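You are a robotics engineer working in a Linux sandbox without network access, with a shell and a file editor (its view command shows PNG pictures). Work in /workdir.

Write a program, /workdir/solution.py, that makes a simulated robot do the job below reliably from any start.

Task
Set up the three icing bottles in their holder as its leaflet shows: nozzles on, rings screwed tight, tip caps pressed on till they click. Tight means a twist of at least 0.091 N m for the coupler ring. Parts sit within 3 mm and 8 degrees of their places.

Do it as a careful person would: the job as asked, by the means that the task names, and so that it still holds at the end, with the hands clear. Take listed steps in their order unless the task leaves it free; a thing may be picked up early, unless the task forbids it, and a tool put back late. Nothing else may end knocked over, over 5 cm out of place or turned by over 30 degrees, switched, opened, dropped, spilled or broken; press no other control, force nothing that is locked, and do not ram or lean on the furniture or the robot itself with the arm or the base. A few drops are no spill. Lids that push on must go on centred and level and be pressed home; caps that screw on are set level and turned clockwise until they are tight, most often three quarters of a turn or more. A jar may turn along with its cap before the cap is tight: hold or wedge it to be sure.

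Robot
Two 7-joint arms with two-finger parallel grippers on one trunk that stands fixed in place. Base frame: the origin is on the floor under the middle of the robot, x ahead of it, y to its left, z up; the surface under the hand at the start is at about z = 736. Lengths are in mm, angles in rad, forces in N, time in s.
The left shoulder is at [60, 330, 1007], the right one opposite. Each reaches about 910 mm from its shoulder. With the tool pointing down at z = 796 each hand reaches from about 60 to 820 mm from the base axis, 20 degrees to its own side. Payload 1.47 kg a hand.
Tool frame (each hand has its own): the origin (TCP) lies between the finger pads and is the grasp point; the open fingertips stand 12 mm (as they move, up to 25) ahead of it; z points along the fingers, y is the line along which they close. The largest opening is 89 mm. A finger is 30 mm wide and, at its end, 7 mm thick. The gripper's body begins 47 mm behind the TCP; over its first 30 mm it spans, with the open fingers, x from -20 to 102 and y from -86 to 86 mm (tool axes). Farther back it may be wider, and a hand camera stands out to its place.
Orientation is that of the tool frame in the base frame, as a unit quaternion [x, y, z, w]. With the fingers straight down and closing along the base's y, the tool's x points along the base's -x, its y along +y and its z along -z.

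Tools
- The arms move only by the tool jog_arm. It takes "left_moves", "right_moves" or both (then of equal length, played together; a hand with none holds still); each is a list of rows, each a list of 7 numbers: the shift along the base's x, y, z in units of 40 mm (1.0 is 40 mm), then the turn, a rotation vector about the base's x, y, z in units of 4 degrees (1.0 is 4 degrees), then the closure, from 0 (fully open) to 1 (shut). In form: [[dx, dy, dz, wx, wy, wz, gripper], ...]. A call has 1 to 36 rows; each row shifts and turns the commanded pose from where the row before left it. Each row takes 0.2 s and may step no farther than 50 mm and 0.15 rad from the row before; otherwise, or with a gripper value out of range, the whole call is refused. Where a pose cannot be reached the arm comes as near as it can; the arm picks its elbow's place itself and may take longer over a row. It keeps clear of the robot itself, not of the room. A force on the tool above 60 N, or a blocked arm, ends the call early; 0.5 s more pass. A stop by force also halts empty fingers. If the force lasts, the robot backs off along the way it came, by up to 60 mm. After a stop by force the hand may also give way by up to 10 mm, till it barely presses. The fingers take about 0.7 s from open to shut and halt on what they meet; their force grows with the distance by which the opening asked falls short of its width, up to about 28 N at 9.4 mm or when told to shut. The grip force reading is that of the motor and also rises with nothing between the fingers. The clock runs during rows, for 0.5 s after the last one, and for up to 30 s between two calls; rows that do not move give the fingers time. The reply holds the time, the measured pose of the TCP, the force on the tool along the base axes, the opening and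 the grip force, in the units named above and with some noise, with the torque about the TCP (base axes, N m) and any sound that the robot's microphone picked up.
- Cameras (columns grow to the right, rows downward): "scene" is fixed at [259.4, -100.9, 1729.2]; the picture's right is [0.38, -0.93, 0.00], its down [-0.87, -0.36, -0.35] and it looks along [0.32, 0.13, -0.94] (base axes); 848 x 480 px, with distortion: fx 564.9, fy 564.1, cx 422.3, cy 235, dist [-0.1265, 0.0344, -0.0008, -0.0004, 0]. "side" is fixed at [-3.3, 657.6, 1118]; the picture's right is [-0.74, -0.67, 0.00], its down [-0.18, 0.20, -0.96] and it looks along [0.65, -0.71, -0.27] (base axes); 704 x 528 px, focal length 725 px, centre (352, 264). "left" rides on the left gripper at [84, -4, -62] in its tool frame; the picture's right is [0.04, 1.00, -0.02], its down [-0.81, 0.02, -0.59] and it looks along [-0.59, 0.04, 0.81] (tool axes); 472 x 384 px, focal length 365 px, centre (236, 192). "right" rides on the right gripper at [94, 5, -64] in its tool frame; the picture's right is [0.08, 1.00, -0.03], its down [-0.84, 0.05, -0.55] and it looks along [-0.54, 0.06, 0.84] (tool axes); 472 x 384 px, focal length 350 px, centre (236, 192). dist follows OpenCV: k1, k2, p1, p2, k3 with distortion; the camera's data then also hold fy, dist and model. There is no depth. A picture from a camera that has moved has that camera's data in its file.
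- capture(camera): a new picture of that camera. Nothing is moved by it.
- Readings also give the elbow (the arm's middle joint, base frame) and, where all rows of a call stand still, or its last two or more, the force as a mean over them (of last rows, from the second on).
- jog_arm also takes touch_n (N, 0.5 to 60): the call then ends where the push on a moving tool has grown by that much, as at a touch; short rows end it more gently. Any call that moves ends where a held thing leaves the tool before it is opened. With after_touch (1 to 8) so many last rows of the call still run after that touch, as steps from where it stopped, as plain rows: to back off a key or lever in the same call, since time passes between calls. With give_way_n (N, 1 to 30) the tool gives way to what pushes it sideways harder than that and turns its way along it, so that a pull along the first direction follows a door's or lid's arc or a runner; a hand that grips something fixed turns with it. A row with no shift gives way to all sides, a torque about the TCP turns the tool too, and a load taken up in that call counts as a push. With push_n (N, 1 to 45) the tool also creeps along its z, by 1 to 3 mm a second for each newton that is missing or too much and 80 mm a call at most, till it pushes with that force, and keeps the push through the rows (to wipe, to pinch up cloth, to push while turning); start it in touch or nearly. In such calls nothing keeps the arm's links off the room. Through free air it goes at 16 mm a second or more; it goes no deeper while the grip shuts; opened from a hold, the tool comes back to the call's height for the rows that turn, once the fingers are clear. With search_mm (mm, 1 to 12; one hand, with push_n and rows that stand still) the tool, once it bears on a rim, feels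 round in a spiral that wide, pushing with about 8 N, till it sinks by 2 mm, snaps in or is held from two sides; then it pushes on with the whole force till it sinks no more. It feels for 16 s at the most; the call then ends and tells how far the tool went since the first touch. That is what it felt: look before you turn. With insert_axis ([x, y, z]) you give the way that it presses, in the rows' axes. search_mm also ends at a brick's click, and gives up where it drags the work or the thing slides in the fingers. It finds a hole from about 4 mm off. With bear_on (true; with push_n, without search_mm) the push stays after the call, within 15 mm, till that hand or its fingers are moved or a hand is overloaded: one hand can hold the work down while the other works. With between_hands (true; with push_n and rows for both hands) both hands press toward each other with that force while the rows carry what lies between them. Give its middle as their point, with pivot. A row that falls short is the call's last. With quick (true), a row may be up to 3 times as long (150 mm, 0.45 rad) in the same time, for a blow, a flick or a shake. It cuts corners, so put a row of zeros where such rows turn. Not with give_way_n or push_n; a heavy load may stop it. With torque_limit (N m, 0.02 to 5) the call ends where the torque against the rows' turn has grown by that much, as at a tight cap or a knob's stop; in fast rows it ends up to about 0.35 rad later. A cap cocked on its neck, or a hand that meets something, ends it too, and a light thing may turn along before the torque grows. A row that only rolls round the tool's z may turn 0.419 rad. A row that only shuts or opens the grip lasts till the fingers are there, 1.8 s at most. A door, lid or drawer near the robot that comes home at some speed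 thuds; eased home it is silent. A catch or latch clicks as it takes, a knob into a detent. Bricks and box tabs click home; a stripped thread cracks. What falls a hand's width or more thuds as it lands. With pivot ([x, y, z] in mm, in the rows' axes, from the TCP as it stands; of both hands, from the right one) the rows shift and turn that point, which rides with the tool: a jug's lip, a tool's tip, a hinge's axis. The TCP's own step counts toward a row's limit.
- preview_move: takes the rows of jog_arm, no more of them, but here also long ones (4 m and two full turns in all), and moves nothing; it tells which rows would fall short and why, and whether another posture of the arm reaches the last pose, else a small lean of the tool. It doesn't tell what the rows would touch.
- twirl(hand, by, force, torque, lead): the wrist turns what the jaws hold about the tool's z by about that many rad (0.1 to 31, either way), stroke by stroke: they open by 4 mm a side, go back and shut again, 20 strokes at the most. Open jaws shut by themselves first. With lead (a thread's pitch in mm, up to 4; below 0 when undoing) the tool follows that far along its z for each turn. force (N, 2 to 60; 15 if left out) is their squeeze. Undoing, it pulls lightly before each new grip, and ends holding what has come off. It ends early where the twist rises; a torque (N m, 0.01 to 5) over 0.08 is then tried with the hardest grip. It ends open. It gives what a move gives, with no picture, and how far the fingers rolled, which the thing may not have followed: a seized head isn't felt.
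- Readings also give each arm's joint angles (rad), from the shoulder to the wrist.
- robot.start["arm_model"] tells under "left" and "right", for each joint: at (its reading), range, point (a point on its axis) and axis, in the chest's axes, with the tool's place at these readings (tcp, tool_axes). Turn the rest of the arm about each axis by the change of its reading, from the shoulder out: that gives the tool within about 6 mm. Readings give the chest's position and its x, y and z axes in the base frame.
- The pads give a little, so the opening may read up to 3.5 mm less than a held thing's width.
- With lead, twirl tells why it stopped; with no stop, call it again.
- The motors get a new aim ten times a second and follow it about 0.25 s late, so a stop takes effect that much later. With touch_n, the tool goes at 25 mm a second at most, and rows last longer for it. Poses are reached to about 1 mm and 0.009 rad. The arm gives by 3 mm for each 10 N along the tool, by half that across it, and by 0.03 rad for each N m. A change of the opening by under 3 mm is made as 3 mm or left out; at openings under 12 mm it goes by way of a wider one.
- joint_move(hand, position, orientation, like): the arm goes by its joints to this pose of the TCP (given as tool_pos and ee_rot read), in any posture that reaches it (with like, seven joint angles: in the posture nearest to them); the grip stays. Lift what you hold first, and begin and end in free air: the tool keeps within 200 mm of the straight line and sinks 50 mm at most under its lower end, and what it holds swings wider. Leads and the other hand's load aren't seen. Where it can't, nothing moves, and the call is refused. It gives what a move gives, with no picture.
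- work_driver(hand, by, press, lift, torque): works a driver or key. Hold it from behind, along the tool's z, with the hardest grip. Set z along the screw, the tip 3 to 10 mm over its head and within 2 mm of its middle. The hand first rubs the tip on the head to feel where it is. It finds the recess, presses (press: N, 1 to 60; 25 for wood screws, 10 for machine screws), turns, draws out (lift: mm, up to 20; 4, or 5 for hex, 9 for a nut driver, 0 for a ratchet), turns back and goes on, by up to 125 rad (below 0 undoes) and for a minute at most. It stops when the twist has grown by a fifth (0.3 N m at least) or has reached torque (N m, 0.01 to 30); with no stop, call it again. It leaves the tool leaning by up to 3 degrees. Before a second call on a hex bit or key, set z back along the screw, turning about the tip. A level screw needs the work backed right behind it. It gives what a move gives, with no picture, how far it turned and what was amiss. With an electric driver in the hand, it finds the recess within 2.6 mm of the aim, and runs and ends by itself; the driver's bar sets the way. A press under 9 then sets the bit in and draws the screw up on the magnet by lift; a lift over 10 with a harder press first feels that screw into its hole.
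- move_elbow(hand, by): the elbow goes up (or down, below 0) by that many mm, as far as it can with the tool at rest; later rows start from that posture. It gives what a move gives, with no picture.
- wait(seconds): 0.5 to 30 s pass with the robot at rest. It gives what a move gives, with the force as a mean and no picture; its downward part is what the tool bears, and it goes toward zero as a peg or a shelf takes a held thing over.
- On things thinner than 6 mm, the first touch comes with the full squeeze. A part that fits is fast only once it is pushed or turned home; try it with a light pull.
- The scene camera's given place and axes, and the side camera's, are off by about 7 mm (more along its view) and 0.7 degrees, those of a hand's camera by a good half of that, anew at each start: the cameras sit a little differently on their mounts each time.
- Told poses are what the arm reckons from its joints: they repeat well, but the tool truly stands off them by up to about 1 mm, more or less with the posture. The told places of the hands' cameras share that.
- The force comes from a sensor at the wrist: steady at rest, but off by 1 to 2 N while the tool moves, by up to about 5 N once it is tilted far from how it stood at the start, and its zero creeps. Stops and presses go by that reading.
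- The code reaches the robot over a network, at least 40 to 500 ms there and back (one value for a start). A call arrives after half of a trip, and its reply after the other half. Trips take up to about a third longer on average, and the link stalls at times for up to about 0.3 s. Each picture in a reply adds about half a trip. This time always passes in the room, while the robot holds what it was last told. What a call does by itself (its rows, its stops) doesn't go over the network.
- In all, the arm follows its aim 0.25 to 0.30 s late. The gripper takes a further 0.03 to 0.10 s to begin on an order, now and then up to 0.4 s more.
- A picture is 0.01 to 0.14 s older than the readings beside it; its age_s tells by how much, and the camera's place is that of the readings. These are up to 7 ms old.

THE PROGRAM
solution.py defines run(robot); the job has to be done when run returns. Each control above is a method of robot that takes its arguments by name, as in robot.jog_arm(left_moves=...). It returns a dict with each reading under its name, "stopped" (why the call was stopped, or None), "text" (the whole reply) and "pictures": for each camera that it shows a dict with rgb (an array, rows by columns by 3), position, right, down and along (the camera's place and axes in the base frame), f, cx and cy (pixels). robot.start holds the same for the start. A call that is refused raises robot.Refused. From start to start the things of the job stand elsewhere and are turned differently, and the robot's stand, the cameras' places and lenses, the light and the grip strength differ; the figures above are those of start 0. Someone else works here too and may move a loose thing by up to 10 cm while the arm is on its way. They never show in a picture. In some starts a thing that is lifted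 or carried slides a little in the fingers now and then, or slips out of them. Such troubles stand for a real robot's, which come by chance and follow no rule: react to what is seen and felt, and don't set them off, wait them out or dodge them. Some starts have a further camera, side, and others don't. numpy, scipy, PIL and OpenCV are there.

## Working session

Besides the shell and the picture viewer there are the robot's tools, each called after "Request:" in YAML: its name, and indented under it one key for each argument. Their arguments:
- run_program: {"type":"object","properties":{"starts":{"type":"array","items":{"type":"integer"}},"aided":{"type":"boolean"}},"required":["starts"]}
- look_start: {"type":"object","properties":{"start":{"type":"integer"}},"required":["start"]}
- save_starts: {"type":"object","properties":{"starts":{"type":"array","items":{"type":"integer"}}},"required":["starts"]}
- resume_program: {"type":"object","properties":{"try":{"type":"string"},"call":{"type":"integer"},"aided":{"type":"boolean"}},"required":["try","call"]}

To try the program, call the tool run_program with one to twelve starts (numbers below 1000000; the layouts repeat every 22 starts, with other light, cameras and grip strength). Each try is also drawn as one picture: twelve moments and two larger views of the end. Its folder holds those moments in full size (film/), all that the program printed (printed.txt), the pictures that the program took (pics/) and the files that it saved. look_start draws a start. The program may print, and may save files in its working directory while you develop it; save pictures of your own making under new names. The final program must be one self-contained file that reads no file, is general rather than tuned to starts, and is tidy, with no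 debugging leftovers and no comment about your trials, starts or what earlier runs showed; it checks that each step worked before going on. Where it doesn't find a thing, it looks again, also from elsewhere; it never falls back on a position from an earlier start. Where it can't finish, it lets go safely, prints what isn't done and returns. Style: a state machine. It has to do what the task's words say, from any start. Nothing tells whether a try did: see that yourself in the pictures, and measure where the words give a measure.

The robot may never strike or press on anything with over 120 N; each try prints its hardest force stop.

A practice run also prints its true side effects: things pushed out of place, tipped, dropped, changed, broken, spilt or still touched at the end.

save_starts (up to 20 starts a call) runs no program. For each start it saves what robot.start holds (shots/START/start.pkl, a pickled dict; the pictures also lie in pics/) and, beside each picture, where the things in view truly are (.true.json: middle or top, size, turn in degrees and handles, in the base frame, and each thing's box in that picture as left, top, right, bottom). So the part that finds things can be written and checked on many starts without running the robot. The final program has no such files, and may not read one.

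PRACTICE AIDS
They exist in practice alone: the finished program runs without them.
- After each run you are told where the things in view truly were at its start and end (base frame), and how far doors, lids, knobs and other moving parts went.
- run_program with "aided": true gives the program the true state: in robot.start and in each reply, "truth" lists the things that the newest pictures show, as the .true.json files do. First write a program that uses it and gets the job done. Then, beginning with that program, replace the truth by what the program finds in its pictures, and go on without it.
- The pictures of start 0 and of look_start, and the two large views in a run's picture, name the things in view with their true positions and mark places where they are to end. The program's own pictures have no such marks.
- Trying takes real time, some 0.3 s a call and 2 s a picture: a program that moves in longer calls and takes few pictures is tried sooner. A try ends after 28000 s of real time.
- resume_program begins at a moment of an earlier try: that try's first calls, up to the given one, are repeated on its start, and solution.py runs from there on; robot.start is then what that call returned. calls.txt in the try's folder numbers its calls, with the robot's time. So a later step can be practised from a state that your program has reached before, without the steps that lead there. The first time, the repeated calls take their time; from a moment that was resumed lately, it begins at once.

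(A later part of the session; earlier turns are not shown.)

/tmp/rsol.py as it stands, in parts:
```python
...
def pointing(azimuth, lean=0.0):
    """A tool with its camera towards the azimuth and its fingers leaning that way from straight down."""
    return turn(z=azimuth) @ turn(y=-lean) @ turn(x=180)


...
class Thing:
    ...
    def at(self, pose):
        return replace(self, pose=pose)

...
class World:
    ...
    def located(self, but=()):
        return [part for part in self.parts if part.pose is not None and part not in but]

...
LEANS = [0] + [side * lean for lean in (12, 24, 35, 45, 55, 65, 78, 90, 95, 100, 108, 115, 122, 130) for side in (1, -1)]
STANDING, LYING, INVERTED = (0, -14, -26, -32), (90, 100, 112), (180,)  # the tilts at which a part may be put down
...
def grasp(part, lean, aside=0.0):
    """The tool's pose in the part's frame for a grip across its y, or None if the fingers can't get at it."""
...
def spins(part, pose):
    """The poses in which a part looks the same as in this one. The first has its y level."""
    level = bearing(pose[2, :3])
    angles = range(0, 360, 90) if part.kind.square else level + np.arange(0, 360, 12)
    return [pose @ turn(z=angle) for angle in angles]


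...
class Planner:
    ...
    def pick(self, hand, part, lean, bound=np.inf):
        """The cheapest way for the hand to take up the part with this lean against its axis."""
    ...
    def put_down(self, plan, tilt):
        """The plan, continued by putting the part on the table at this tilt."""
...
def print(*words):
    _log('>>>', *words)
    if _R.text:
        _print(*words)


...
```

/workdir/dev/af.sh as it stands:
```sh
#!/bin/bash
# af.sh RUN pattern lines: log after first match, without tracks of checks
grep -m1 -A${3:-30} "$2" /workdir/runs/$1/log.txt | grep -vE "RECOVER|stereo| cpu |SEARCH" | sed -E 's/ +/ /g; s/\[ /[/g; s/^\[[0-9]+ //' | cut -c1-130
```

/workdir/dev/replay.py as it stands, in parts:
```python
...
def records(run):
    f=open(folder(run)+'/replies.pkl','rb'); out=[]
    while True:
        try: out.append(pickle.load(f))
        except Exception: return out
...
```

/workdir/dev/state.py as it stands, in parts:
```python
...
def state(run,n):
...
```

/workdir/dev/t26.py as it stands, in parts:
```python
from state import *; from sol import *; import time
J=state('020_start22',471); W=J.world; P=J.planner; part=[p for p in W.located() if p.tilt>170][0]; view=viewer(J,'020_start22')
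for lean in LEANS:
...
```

View /workdir/view/a.png

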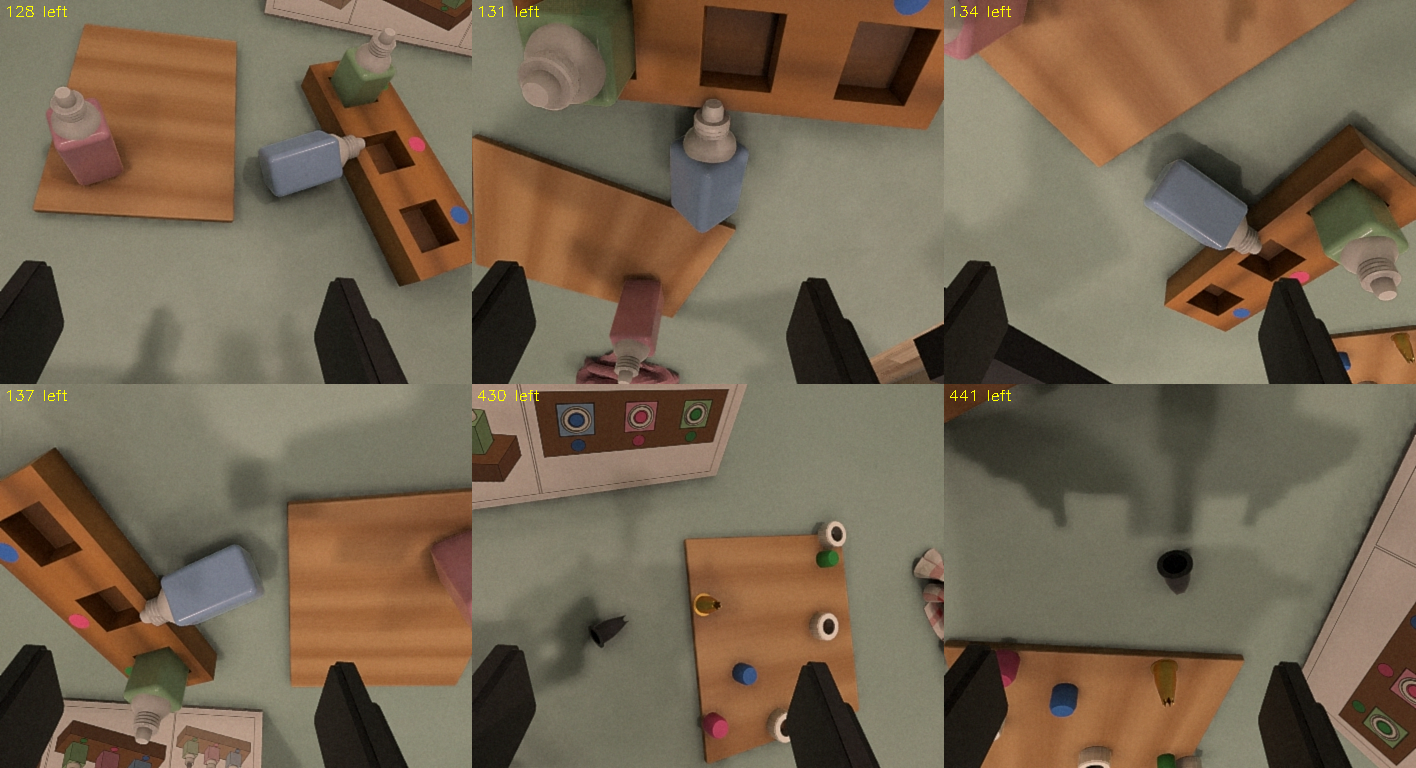

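```bash
cd /workdir/dev; cat > t27.py <<'E'
from state import *; from sol import *; import time
R=[r for r in records('020_start22') if not isinstance(r[2],str)]
print(Rotation.from_quat(R[503][2]['right_ee_rot']).as_matrix(), R[503][2]['stopped'], R[503][2]['text'][-330:]); del R
for run,n in(('020_start28',441),('020_start29',198)):
    J=state(run,n); W=J.world; P=J.planner; part=[p for p in W.located() if str(p)=='black nozzle'][0]; print(run,part.middle,part.axis,W.holder.foot)
    for lean in LEANS:
        for h in J.hands:
            p=P.pick(h,part,lean)
            if p: print(lean,h.side,round(p.cost),[t for t in STANDING+LYING if P.put_down(p,t)])
    sp=spins(part,part.pose)
    print([l for l in LEANS if any(grasp(part.at(s),l) is not None and (s@pointing(0,l))[2,2]<-.4 for s in(sp[0],sp[15]))])
E
python3 t27.py; ./af.sh 020_start35 "dropped the black" 9;  ./af.sh 020_start31 "dropped the gold" 24
```

```text
[[ 1. -0. -0.]
 [-0. -1. -0.]
 [-0.  0. -1.]] stopped in row 15 (right hand): the force on the tool changed by as much as was asked; the commanded pose now lies on the row's line, as far along as the tool got ]
right joints allow a turn about the tool's z of: [3.316, -3.665]
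chest position: [-0.0, -0.1, 1007.1]
chest axes: [[1.0, 0.0, 0.0], [0.0, 1.0, 0.0], [0.0, 0.0, 1.0]]
stopped in row 15 (right hand): the force on the tool changed by as much as was asked; the commanded pose now lies on the row's line, as far along as the tool got
end of record
#154] >>> take: dropped the black nozzle on purpose from 98
#163] found black nozzle 0.67 err [-0.2 0.8 -0.4] tilt 102/103 doubtful
#163] STUDY
#174] found black nozzle 0.63 err [-0.2 0.7 -0.4] tilt 102/103 doubtful
#174] TAKE silver nozzle right lean 12 cost 7 socket 1 
#179] track silver nozzle 0.55 by [-0.1 0.2 0. -0. -0. 0. ] err [-0.3 0.7 -0.6] tilt 0/0
#181] track silver nozzle 0.63 by [-0.4 0.1 0. 0. -0. -0. ] err [-0.7 0.7 -0.6] tilt 0/0
#237] >>> take: dropped the gold nozzle on purpose from 54
#246] found gold nozzle 0.69 err [0.4 0.1 -0.6] tilt 102/102 doubtful
#246] STUDY
#257] found gold nozzle 0.65 err [0.1 0. -0.6] tilt 102/102 doubtful
#257] TAKE gold nozzle right lean 95 cost 48 socket 0 stopover
#262] track gold nozzle 0.72 by [-0.5 -0.4 0.1 -0. 0. -0.1] err [-0.3 -0.4 -0.5] tilt 102/102
#264] track gold nozzle 0.76 by [-0.1 0.1 -0.1 0. -0. -0.2] err [-0.3 -0.3 -0.6] tilt 102/102
#268] PUT_ASIDE
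#269] load 0.92 by [0.4 0.1 0.1 0. 0.4 0. ] err [0.3 0.4 -0.6] tilt 101/102 open 18.0
#274] touch 4 left [0.2 -0.2 -50.9] F [-0.3 0.7 1.6]
#285] found gold nozzle 0.70 err [-1. -0.3 -0.5] tilt 102/102 doubtful
#285] STUDY
#296] found gold nozzle 0.69 err [-0.4 -0.3 -0.5] tilt 102/102 doubtful
#296] TAKE gold nozzle right lean 95 cost 64 socket 0 stopover
#300] track gold nozzle 0.73 by [-0.5 -0.2 0. -0. -0. 0.1] err [-1. -0.5 -0.5] tilt 102/102
#302] track gold nozzle 0.75 by [-0.1 -0.1 -0.1 0. -0. 0.2] err [-1.1 -0.5 -0.5] tilt 102/102
#306] PUT_ASIDE
#307] load 0.88 by [0.3 -0.1 0.1 0. 0.2 -0. ] err [-0. -0.3 -0.4] tilt 102/102 open 18.0
#312] touch 4 left [-0.1 -0.3 -50.6] F [0. 0. 1.1]Traceback (most recent call last):
  File "/workdir/dev/t27.py", line 5, in <module>
    J=state(run,n); W=J.world; P=J.planner; part=[p for p in W.located() if str(p)=='black nozzle'][0]; print(run,part.middle,part.axis,W.holder.foot)
                                                 ~~~~~~~~~~~~~~~~~~~~~~~~~~~~~~~~~~~~~~~~~~~~~~~~~~^^^
IndexError: list index out of range
```

```bash
cd /workdir; ls dev dev/src; wc -l dev/src/*.py
```

```text
dev:
af.sh
build.py
cache
cache.py
ccache.py
common.py
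debug.py
e1.py
e2.py
e3.py
e4.py
e5.py
e6.py
ecommon.py
ed.py
hist.py
lcommon.py
leaf0.py
lg.sh
loads.py
look1.py
pics.py
rel.py
replay.py
rows.py
seg.sh
shape1.py
shape2.py
slides.py
sol.py
src
state.py
stress.py
t10.py
t11.py
t12.py
t13.py
t14.py
t15.py
t16.py
t17.py
t18.py
t19.py
t2.py
t20.py
t21.py
t22.py
t23.py
t24.py
t25.py
t26.py
t27.py
t3.py
t4.py
t5.py
t6.py
t7.py
t8.py
t9.py
t_chain.py
t_hint.py
t_holder.py
t_parts.py
t_rel.py
t_scene.py
tight.py
vis0.py
xlib.py

dev/src:
00_header.py
10_geometry.py
20_solids.py
25_kinds.py
30_views.py
40_finding.py
45_world.py
47_leaflet.py
50_chain.py
55_hand.py
60_planner.py
70_job.py
    15 dev/src/00_header.py
   102 dev/src/10_geometry.py
   160 dev/src/20_solids.py
    77 dev/src/25_kinds.py
   257 dev/src/30_views.py
   175 dev/src/40_finding.py
   157 dev/src/45_world.py
    33 dev/src/47_leaflet.py
    74 dev/src/50_chain.py
   145 dev/src/55_hand.py
   354 dev/src/60_planner.py
   640 dev/src/70_job.py
  2189 total
```

```bash
cd /workdir/dev; cat src/60_planner.py
```

```text
# ---------------------------------------------------------------------------------------------
# Planning
# ---------------------------------------------------------------------------------------------

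LEANS = [0] + [side * lean for lean in (12, 24, 35, 45, 55, 65, 78, 90, 95, 100, 108, 115, 122, 130) for side in (1, -1)]
STANDING, LYING, INVERTED = (0, -14, -26, -32), (90, 100, 112), (180,)  # the tilts at which a part may be put down
PLAY = 10          # by how much the open fingers are wider than a part
FINGER_DEPTH = 62  # how far behind the fingertips a part may reach
OFF_RING = shift(z=-50)


class Space:
    """The room that one hand has, with its fingers at some opening and perhaps with a load in tool axes."""

    def __init__(self, hand, world, opening, load=None, but=()):
        self.hand, self.chain, self.table = hand, hand.chain, world.table
        self.points = np.vstack([world.obstacles(but), hand.partner])
        self.boxes, self.nimble = hand.boxes(opening), 2
        if load is not None:
            self.boxes, self.nimble = np.insert(self.boxes, 0, [load.corners.min(0), load.corners.max(0)], axis=0), 3
        corners = np.array([cuboid(*box) for box in self.boxes])
        self.corners = np.hstack([corners, corners * [1, -1, 1]])

    def room(self, tool):
        """How far the fingers with their load stay from all that they don't pass over, and how far the rest stays."""
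        lowest = (self.corners @ tool[2, :3]).min(1) + tool[2, 3]
        points = self.points[(self.points[:, 2] > lowest.min() - 30) & (norm(self.points - tool[:3, 3], axis=1) < 340)]
        local = apply(inv(tool), points)[:, None]
        local[..., 1] = abs(local[..., 1])
        gaps = np.maximum(self.boxes[:, 0] - local, local - self.boxes[:, 1]).max(2)
        beside = points[:, 2] > lowest[:self.nimble].min() - 0.5
        return (gaps[beside, :self.nimble].min(initial=99),
                gaps[:, self.nimble:].min(initial=lowest[self.nimble:].min() - self.table))

    def arm_room(self, joints):
        """How far the forearm and wrist stay from everything."""
        elbow, wrist = self.chain.forward(joints[None])[2][0, [3, 5]]
        return norm(self.points[::5, None] - np.linspace(elbow, wrist, 5), axis=2).min(initial=wrist[2] - self.table) - 65

    def crowding(self, tools, joints):
        """The cost of passing through these poses."""
        finger_room, hand_room = np.min([self.room(tool) for tool in tools], axis=0)
        too_close = apply(tools[0], self.corners)[..., 0].min() < self.chain.shoulder[0] + 70
        if finger_room < -1 or hand_room < 6 or too_close or self.arm_room(joints) < 10:
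            return np.inf
        mishaps = sum(near(tools[0], mishap, 50, 30) for mishap in self.hand.mishaps)
        return 3 * max(5 - finger_room, 0) ** 2 + 0.1 * max(22 - hand_room, 0) ** 2 + 12 * mishaps

    def postures(self, paths):
        """For each path of poses: the posture at its first pose, and the worst strain along it."""
        paths = np.array(paths)
        states = [self.chain.solve(paths[:, 0])]
        for k in range(1, paths.shape[1]):
            states.append(self.chain.follow(states[-1][0], paths[:, k], 6))
        return states[0][0], np.max([self.chain.strain(*state) for state in states], axis=0)

    def best(self, paths, extra=0.0, bound=np.inf):
        """The cost and number of the cheapest path, or the bound and None."""
        joints, costs = self.postures(paths)
        costs, chosen = costs + extra, None
        for k in np.argsort(costs):
            if costs[k] >= bound:
                break
            cost = costs[k] + self.crowding(paths[k], joints[k])
            if cost < bound:
                bound, chosen = cost, k
        return bound, chosen

    def straight(self, start, joints, goal):
        """The posture at the end of a straight move, or None if the way is not free."""
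        change = difference(start, goal)
        count = int(max(norm(change[:3]) / 20, norm(change[3:]) / 8)) + 1
        for k in range(1, count + 1):
            tool = moved(start, change * k / count, start[:3, 3])
            posture, miss = self.chain.follow(joints[None], tool[None], 5)
            if self.chain.strain(posture, miss)[0] == np.inf or min(self.room(tool)) < 3:
                return None
            joints = posture[0]
        return joints

    def way_up(self, start, joints, height):
        """A pose at this height over the table that a straight move reaches, and its posture."""
        rise = self.table + height - start[2, 3]
        if rise < 5:
            return start, joints
        for pull in (0, 60, 130):
            goal = shift(*unit((self.chain.shoulder - start[:3, 3])[:2]) * pull, rise) @ start
            posture = self.straight(start, joints, goal)
            if posture is not None:
                return goal, posture
        return start, joints

    def sweep(self, first, last):
        """The postures by which the joints can go from the first to the last, or None if the way is not free."""
        postures = np.linspace(first, last, 2 * int(abs(last - first).max() / 0.15) + 9)
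        tools = self.chain.forward(postures)[0]
        margins = np.minimum(*(norm(tools[:, :3, 3] - tools[end, :3, 3], axis=1) for end in (0, -1))).clip(0, 75) / 3
        for tool, joints, margin in zip(tools[1:], postures[1:], margins[1:]):
            if min(*self.room(shift(z=-margin) @ tool), self.arm_room(joints)) < margin / 2:
                return None
        bulge = distance(tools[len(tools) // 2, :3, 3], tools[[0, -1], :3, 3].mean(0))
        sag = tools[[0, -1], 2, 3].min() - tools[:, 2, 3].min()
        return np.linspace(first, last, 2 + int(max(bulge / 140, sag / 30) ** 0.5))[1:]

    def travel(self, goal):
        """Takes the hand to the goal, over whatever is in the way."""
        hand = self.hand
        hand.aim = goal
        if near(hand.tool, goal, 100, 30) and self.straight(hand.tool, hand.joints, goal) is not None:
            return hand.move(goal)
        posture = self.chain.solve(goal[None])[0][0]
        for height in (160, 210, 260, 320, 390):
            top, first = self.way_up(hand.tool, hand.joints, height)
            legs = self.sweep(first, self.way_up(goal, posture, height)[1])
            if legs is not None:
                if top[2, 3] > hand.tool[2, 3]:
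                    hand.move(top)
                for joints in legs:
                    hand.swing(joints)
                return hand.move(goal)
        raise Setback(f"the {hand.side} hand has no free way")


def within_pad(points):
    """How far within a finger's pad the points lie. They are given in tool axes, from the fingertip."""
    return np.min([15 - abs(points[..., 0]), -points[..., 2], 34 + points[..., 2]], axis=0)


def grasp(part, lean, aside=0.0):
    """The tool's pose in the part's frame for a grip across its y, or None if the fingers can't get at it."""
    kind, scale, tool = part.kind, part.size[0], pointing(0, lean)
    low, high = np.multiply(kind.band, scale)
    tips = lattice([-20, 0, low - 14], [20, 0, high + 12], 0.8)
    corners = tips[:, None] + apply(tool, rectangle(14.5, (kind.width + PLAY) / 2 + 7))
    over_ground = apply(part.pose, corners)[..., 2].min(1) - part.corners[:, 2].min()
    depths = tips @ tool[:3, 2] - (part.solid.corners @ tool[:3, 2]).min() * scale
    line = (np.outer(np.linspace(low, high, 6), UP) - tips[:, None]) @ tool[:3, :3]
    inside = within_pad(line).clip(-1, 4.5).mean(1)
    usable = (corners[..., 2].min(1) >= kind.lowest * scale) & (over_ground > 2.3) & (depths < FINGER_DEPTH) & (inside > 1.5)
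    if kind.flange:
        flange = lattice([-kind.flange, 0, 1.1], [kind.flange, 0, 1.1], 2) * scale
        usable &= within_pad((flange - tips[:, None]) @ tool[:3, :3]).max(1) < -2.2
    if not usable.any():
        return None
    scores = inside - 0.08 * abs(line[..., 0].mean(1) - aside) + 0.02 * line[..., 2].mean(1) + 2 * np.minimum(over_ground, 3.5)
    return shift(*tips[usable][scores[usable].argmax()]) @ tool @ shift(z=-fingertip(kind.width * scale))


def approach(part, tool):
    """The poses from which the hand looks at a part, looks again, grips it and to which it lifts it."""
    ahead = apply(inv(tool), part.corners)[:, 2].min()
    return [tool @ shift(z=min(ahead - 65, -70)), tool @ shift(z=-18), tool, shift(z=45) @ tool]


def delivery(load, goal):
    """The poses from which the hand looks at a load's goal, looks again, and in which it sets the load there."""
    tool = goal @ inv(load.pose)
    above = shift(z=load.kind.depth * load.size[0] + 9) @ tool
    high = shift(z=40 * load.kind.square) @ above @ shift(z=-40 - angle_between(tool[:3, 2], -UP) / 2)
    return [high, above, tool]


def spins(part, pose):
    """The poses in which a part looks the same as in this one. The first has its y level."""
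    level = bearing(pose[2, :3])
    angles = range(0, 360, 90) if part.kind.square else level + np.arange(0, 360, 12)
    return [pose @ turn(z=angle) for angle in angles]


@dataclass
class Plan:
    cost: float
    hand: Hand
    part: Part
    lean: float
    hold: np.ndarray             # the part's pose in tool axes
    stopover: np.ndarray = None  # where it is to be put down, if it can't go to its place in one grip
    view: View = None            # the last picture of it in the fingers
    setbacks: int = 0

    @property
    def load(self):
        return self.part.at(self.hold)

    @property
    def opening(self):
        return self.part.kind.width * self.part.size[0] + PLAY + 3 * (self.part.kind is NOZZLE_KIND)

    @property
    def tips(self):
        """The corners of the fingertips in the part's frame."""
        return apply(inv(self.hold), [[side, 0, fingertip(self.opening)] for side in (-15, 15)])

    @property
    def leaves_foot_free(self):
        return self.tips[:, 2].min() > self.part.kind.lowest * self.part.size[0] - 4

    @property
    def urgency(self):
        """Easy plans go first, since they make room for the others. But a hand that leans needs free neighbours."""
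        return abs(self.lean) - self.cost


class Planner:
    """Chooses the hand and the grip that bring a part to its place."""

    def __init__(self, hands, world):
        self.hands, self.world = hands, world

    def pick(self, hand, part, lean, bound=np.inf):
        """The cheapest way for the hand to take up the part with this lean against its axis."""
        plan, pose = Plan(bound, hand, part, lean, np.eye(4)), part.pose
        tools, extra = [], []
        for aside in (0, -8, 8) if lean == 0 and not part.kind.square else (0,):
            for spun in spins(part, pose):
                steep = (spun @ pointing(0, lean))[2, 2] < -0.4
                grip = grasp(part.at(spun), lean, aside) if steep and abs(spun[2, 1]) < 0.15 + 0.3 * abs(spun[2, 2]) else None
                if grip is not None:
                    tools.append(spun @ grip)
                    extra.append(2 * abs(aside) + 0.3 * angle_between(tools[-1][:3, 2], -UP) + 30 * abs(spun[2, 1]))
        if not tools:
            return None
        across = 0.1 * max(-pose[1, 3] * np.sign(hand.chain.shoulder[1]), 0)
        paths = [approach(part, tool) for tool in tools]
        cost, chosen = Space(hand, self.world, plan.opening, but=[part]).best(paths, np.add(extra, across), bound)
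        return None if chosen is None else replace(plan, cost=cost, hold=inv(tools[chosen]) @ pose)

    def place(self, plan, goals, but=(), bound=np.inf):
        """The cost of setting the load down at the best of the goals, and that goal."""
        space = Space(plan.hand, self.world, plan.opening, but=[plan.part, *but])
        cost, chosen = space.best([delivery(plan.load, goal) for goal in goals], 0.3 * abs(plan.lean), bound)
        return cost, None if chosen is None else goals[chosen]

    def direct(self, part, goal, but, flattest):
        """A plan to bring the part to the goal in one grip that leans no more than this."""
        best, bound = None, np.inf
        for lean, hand in itertools.product(LEANS, sorted(self.hands, key=lambda hand: -hand.chain.shoulder[1] * part.foot[1])):
            if abs(lean) > flattest or 0.3 * abs(lean) >= bound:
                break
            plan = self.pick(hand, part, lean, bound - 0.3 * abs(lean))
            if plan:
                cost, reached = self.place(plan, spins(part, goal), but, bound - plan.cost)
                if reached is not None:
                    best, bound = replace(plan, cost=plan.cost + cost), plan.cost + cost
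        return best

    def stopovers(self, part, hand, tilt):
        """Poses on free parts of the table. Unless it is to stand, the part's top points towards the shoulder."""
        poses = []
        for place in self.world.free_places(hand.chain.shoulder, but=[part]):
            inward = bearing(hand.chain.shoulder - place)
            poses += [part.resting(place, turn(z=inward + yaw) @ turn(y=tilt) @ turn(z=spin)).pose
                      for yaw in range(-60, 61, 20) for spin in (0, 180)]
        return poses

    def indirect(self, part):
        """A plan to put the part down where it is easier to take: standing if that can be, else lying."""
        picks = [self.pick(hand, part, lean) for hand in self.hands for lean in LEANS]
        return self.set_aside(list(filter(None, picks)), [STANDING, LYING])

    def set_aside(self, plans, attitudes):
        """The best of the plans, continued by putting the part on the table in the first of the attitudes that can be had."""
        for tilts in attitudes:
            continued = [self.put_down(plan, tilt) for plan in plans for tilt in tilts]
            if any(continued):
                return min(filter(None, continued), key=lambda plan: plan.cost)
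        return None

    def put_down(self, plan, tilt):
        """The plan, continued by putting the part on the table at this tilt."""
        gripped = turn(z=-bearing(plan.hold[1, :3]) + 90)
        goals = [pose @ gripped for pose in self.stopovers(plan.part, plan.hand, tilt)]
        goals = [goal for goal in goals if (goal @ inv(plan.hold))[2, 2] < -0.15]
        drop = max([0] + [self.world.table - apply(goal, plan.tips)[:, 2].min() for goal in goals])
        slant = abs(wrap(tilt, 90))
        if not goals or drop > 7 or (slant > 10 and plan.part.kind.square):
            return None
        lean = angle_between((goals[0] @ inv(plan.hold))[:3, 2], -UP)
        cost, goal = self.place(replace(plan, lean=lean), [shift(z=drop) @ goal for goal in goals])
        return None if goal is None else replace(plan, cost=plan.cost + cost + 5 * drop + 0.6 * slant, stopover=goal)

    def strokes(self, ring, but):
        """The hand, first pose and angle of the longest clockwise stroke that can be made on a ring."""
        best = (0, None, None, 0)
        for lean, hand in itertools.product((0, 12, 22, 32, 42), self.hands):
            space = Space(hand, self.world, ring.kind.width * ring.size[0] + PLAY, but=but)
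            tool = pointing(0, lean)
            height = max(2 - lean / 4.5, -6) + (tool[:3, :3] @ [15, 0, -24])[2]
            azimuths = bearing(ring.foot - hand.chain.shoulder) + np.arange(160, -161, -10)
            tools = [shift(*ring.foot) @ shift(z=height) @ turn(z=azimuth) @ tool for azimuth in azimuths]
            paths = [[tool, shift(z=-5) @ tool, tool @ OFF_RING] for tool in tools]
            joints, strain = space.postures(paths)
            run = 0
            for k, path in enumerate(paths):
                run = run + 1 if strain[k] < np.inf and space.crowding(path[:2], joints[k]) < 30 else 0
                worth = min(10 * (run - 1), 320) * (1 - lean / 70) - 0.01 * distance(ring.foot, hand.chain.shoulder)
                if run > 3 and worth > best[0]:
                    best = worth, hand, tools[k - run + 1], 10 * (run - 1)
            if best[3] >= 200 and hand is self.hands[-1]:
                break
        return best[1:]

    def poke(self, part):
        """The hand and the path by which its shut fingertips come to stand on the part's top."""
        top = shift(*part.foot[:2], part.corners[:, 2].max())
        angles = np.array(list(itertools.product(range(0, 360, 15), (0, 15, 30, 45))))
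        tools = [top @ pointing(azimuth, lean) @ shift(15 * (lean > 0), 0, -fingertip(0)) for azimuth, lean in angles]
        return self.touch(part, [[shift(z=25) @ tool @ shift(z=-30), tool] for tool in tools], angles[:, 1])

    def shove(self, part):
        """The hand and the path by which its shut fingertips go down beside a part and push it to where it has more room."""
        ground, space = part.corners[:, 2].min(), Space(self.hands[0], self.world, 0)
        walls = cKDTree(space.points[space.points[:, 2] > ground + 3, :2])
        paths, extra = [], []
        for way in unit(lathe([(1, 0)], 24)):
            rooms = walls.query(part.middle[:2] + np.outer(range(0, 51, 10), way[:2]))[0]
            if rooms.min() < min(rooms[0] - 3, part.solid.radius) or not self.world.is_open(part.middle + 70 * way):
                continue
            for azimuth, lean, height in itertools.product(range(0, 360, 90), (0, 20, 40), (4, 12)):
                tool = pointing(bearing(way) + azimuth, lean)
                tips = np.vstack([finger.corners for finger in fingers(FINGER, tool, 0)])
                lowest = tips[tips[:, 2] < tips[:, 2].min() + 0.1].mean(0)
                back = ((part.corners - part.middle) @ way).min() - ((tips - lowest) @ way).max() - 4
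                tool = shift(*np.append(part.middle[:2], ground + height) + back * way - lowest) @ tool
                if space.room(tool)[1] > 3:
                    paths.append([tool @ shift(z=-50), tool, shift(*25 * way) @ tool, shift(*50 * way) @ tool])
                    extra.append(0.3 * lean + height + max(90 - rooms[-1], 0))
        return self.touch(part, paths, extra)

    def touch(self, part, paths, extra):
        """The hand and the best of these paths for its shut fingers."""
        options = [(*Space(hand, self.world, 0, but=[part]).best(paths, extra), hand) for hand in self.hands if paths]
        _, chosen, hand = min(options, key=lambda option: option[0], default=(0, None, None))
        if chosen is None:
            raise Setback(f"no hand can get at the {part}")
        return hand, paths[chosen]

    def viewpoint(self, hand, target, direction, spin, ranges, height):
        """The cost and pose in which the hand, at least so high, looks at the target about along the direction."""
        outward = unit((target - hand.chain.shoulder) * [1, 1, 0])
        space, tools, extra = Space(hand, self.world, WIDEST), [], []
        for lean, roll, length in itertools.product(range(0, 41, 8), range(-165, 181, 15), ranges):
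            along = apply(turn(*np.cross(outward, UP) * lean), direction)
            upright = pointing(bearing(outward) + roll) @ hand.lens
            camera = turn(*swing(upright[:3, 2], along)) @ upright
            camera[:3, 3] = target - along * length
            tool = camera @ inv(hand.lens)
            if apply(tool, space.corners)[..., 2].min() > space.table + height:
                tools.append(tool)
                extra.append(lean + 0.2 * abs(roll - spin) + 0.3 * (length - ranges[0]))
        cost, chosen = space.best([[tool, shift(20, 0, -15) @ tool] for tool in tools], extra) if tools else (np.inf, None)
        return cost, None if chosen is None else tools[chosen]
```

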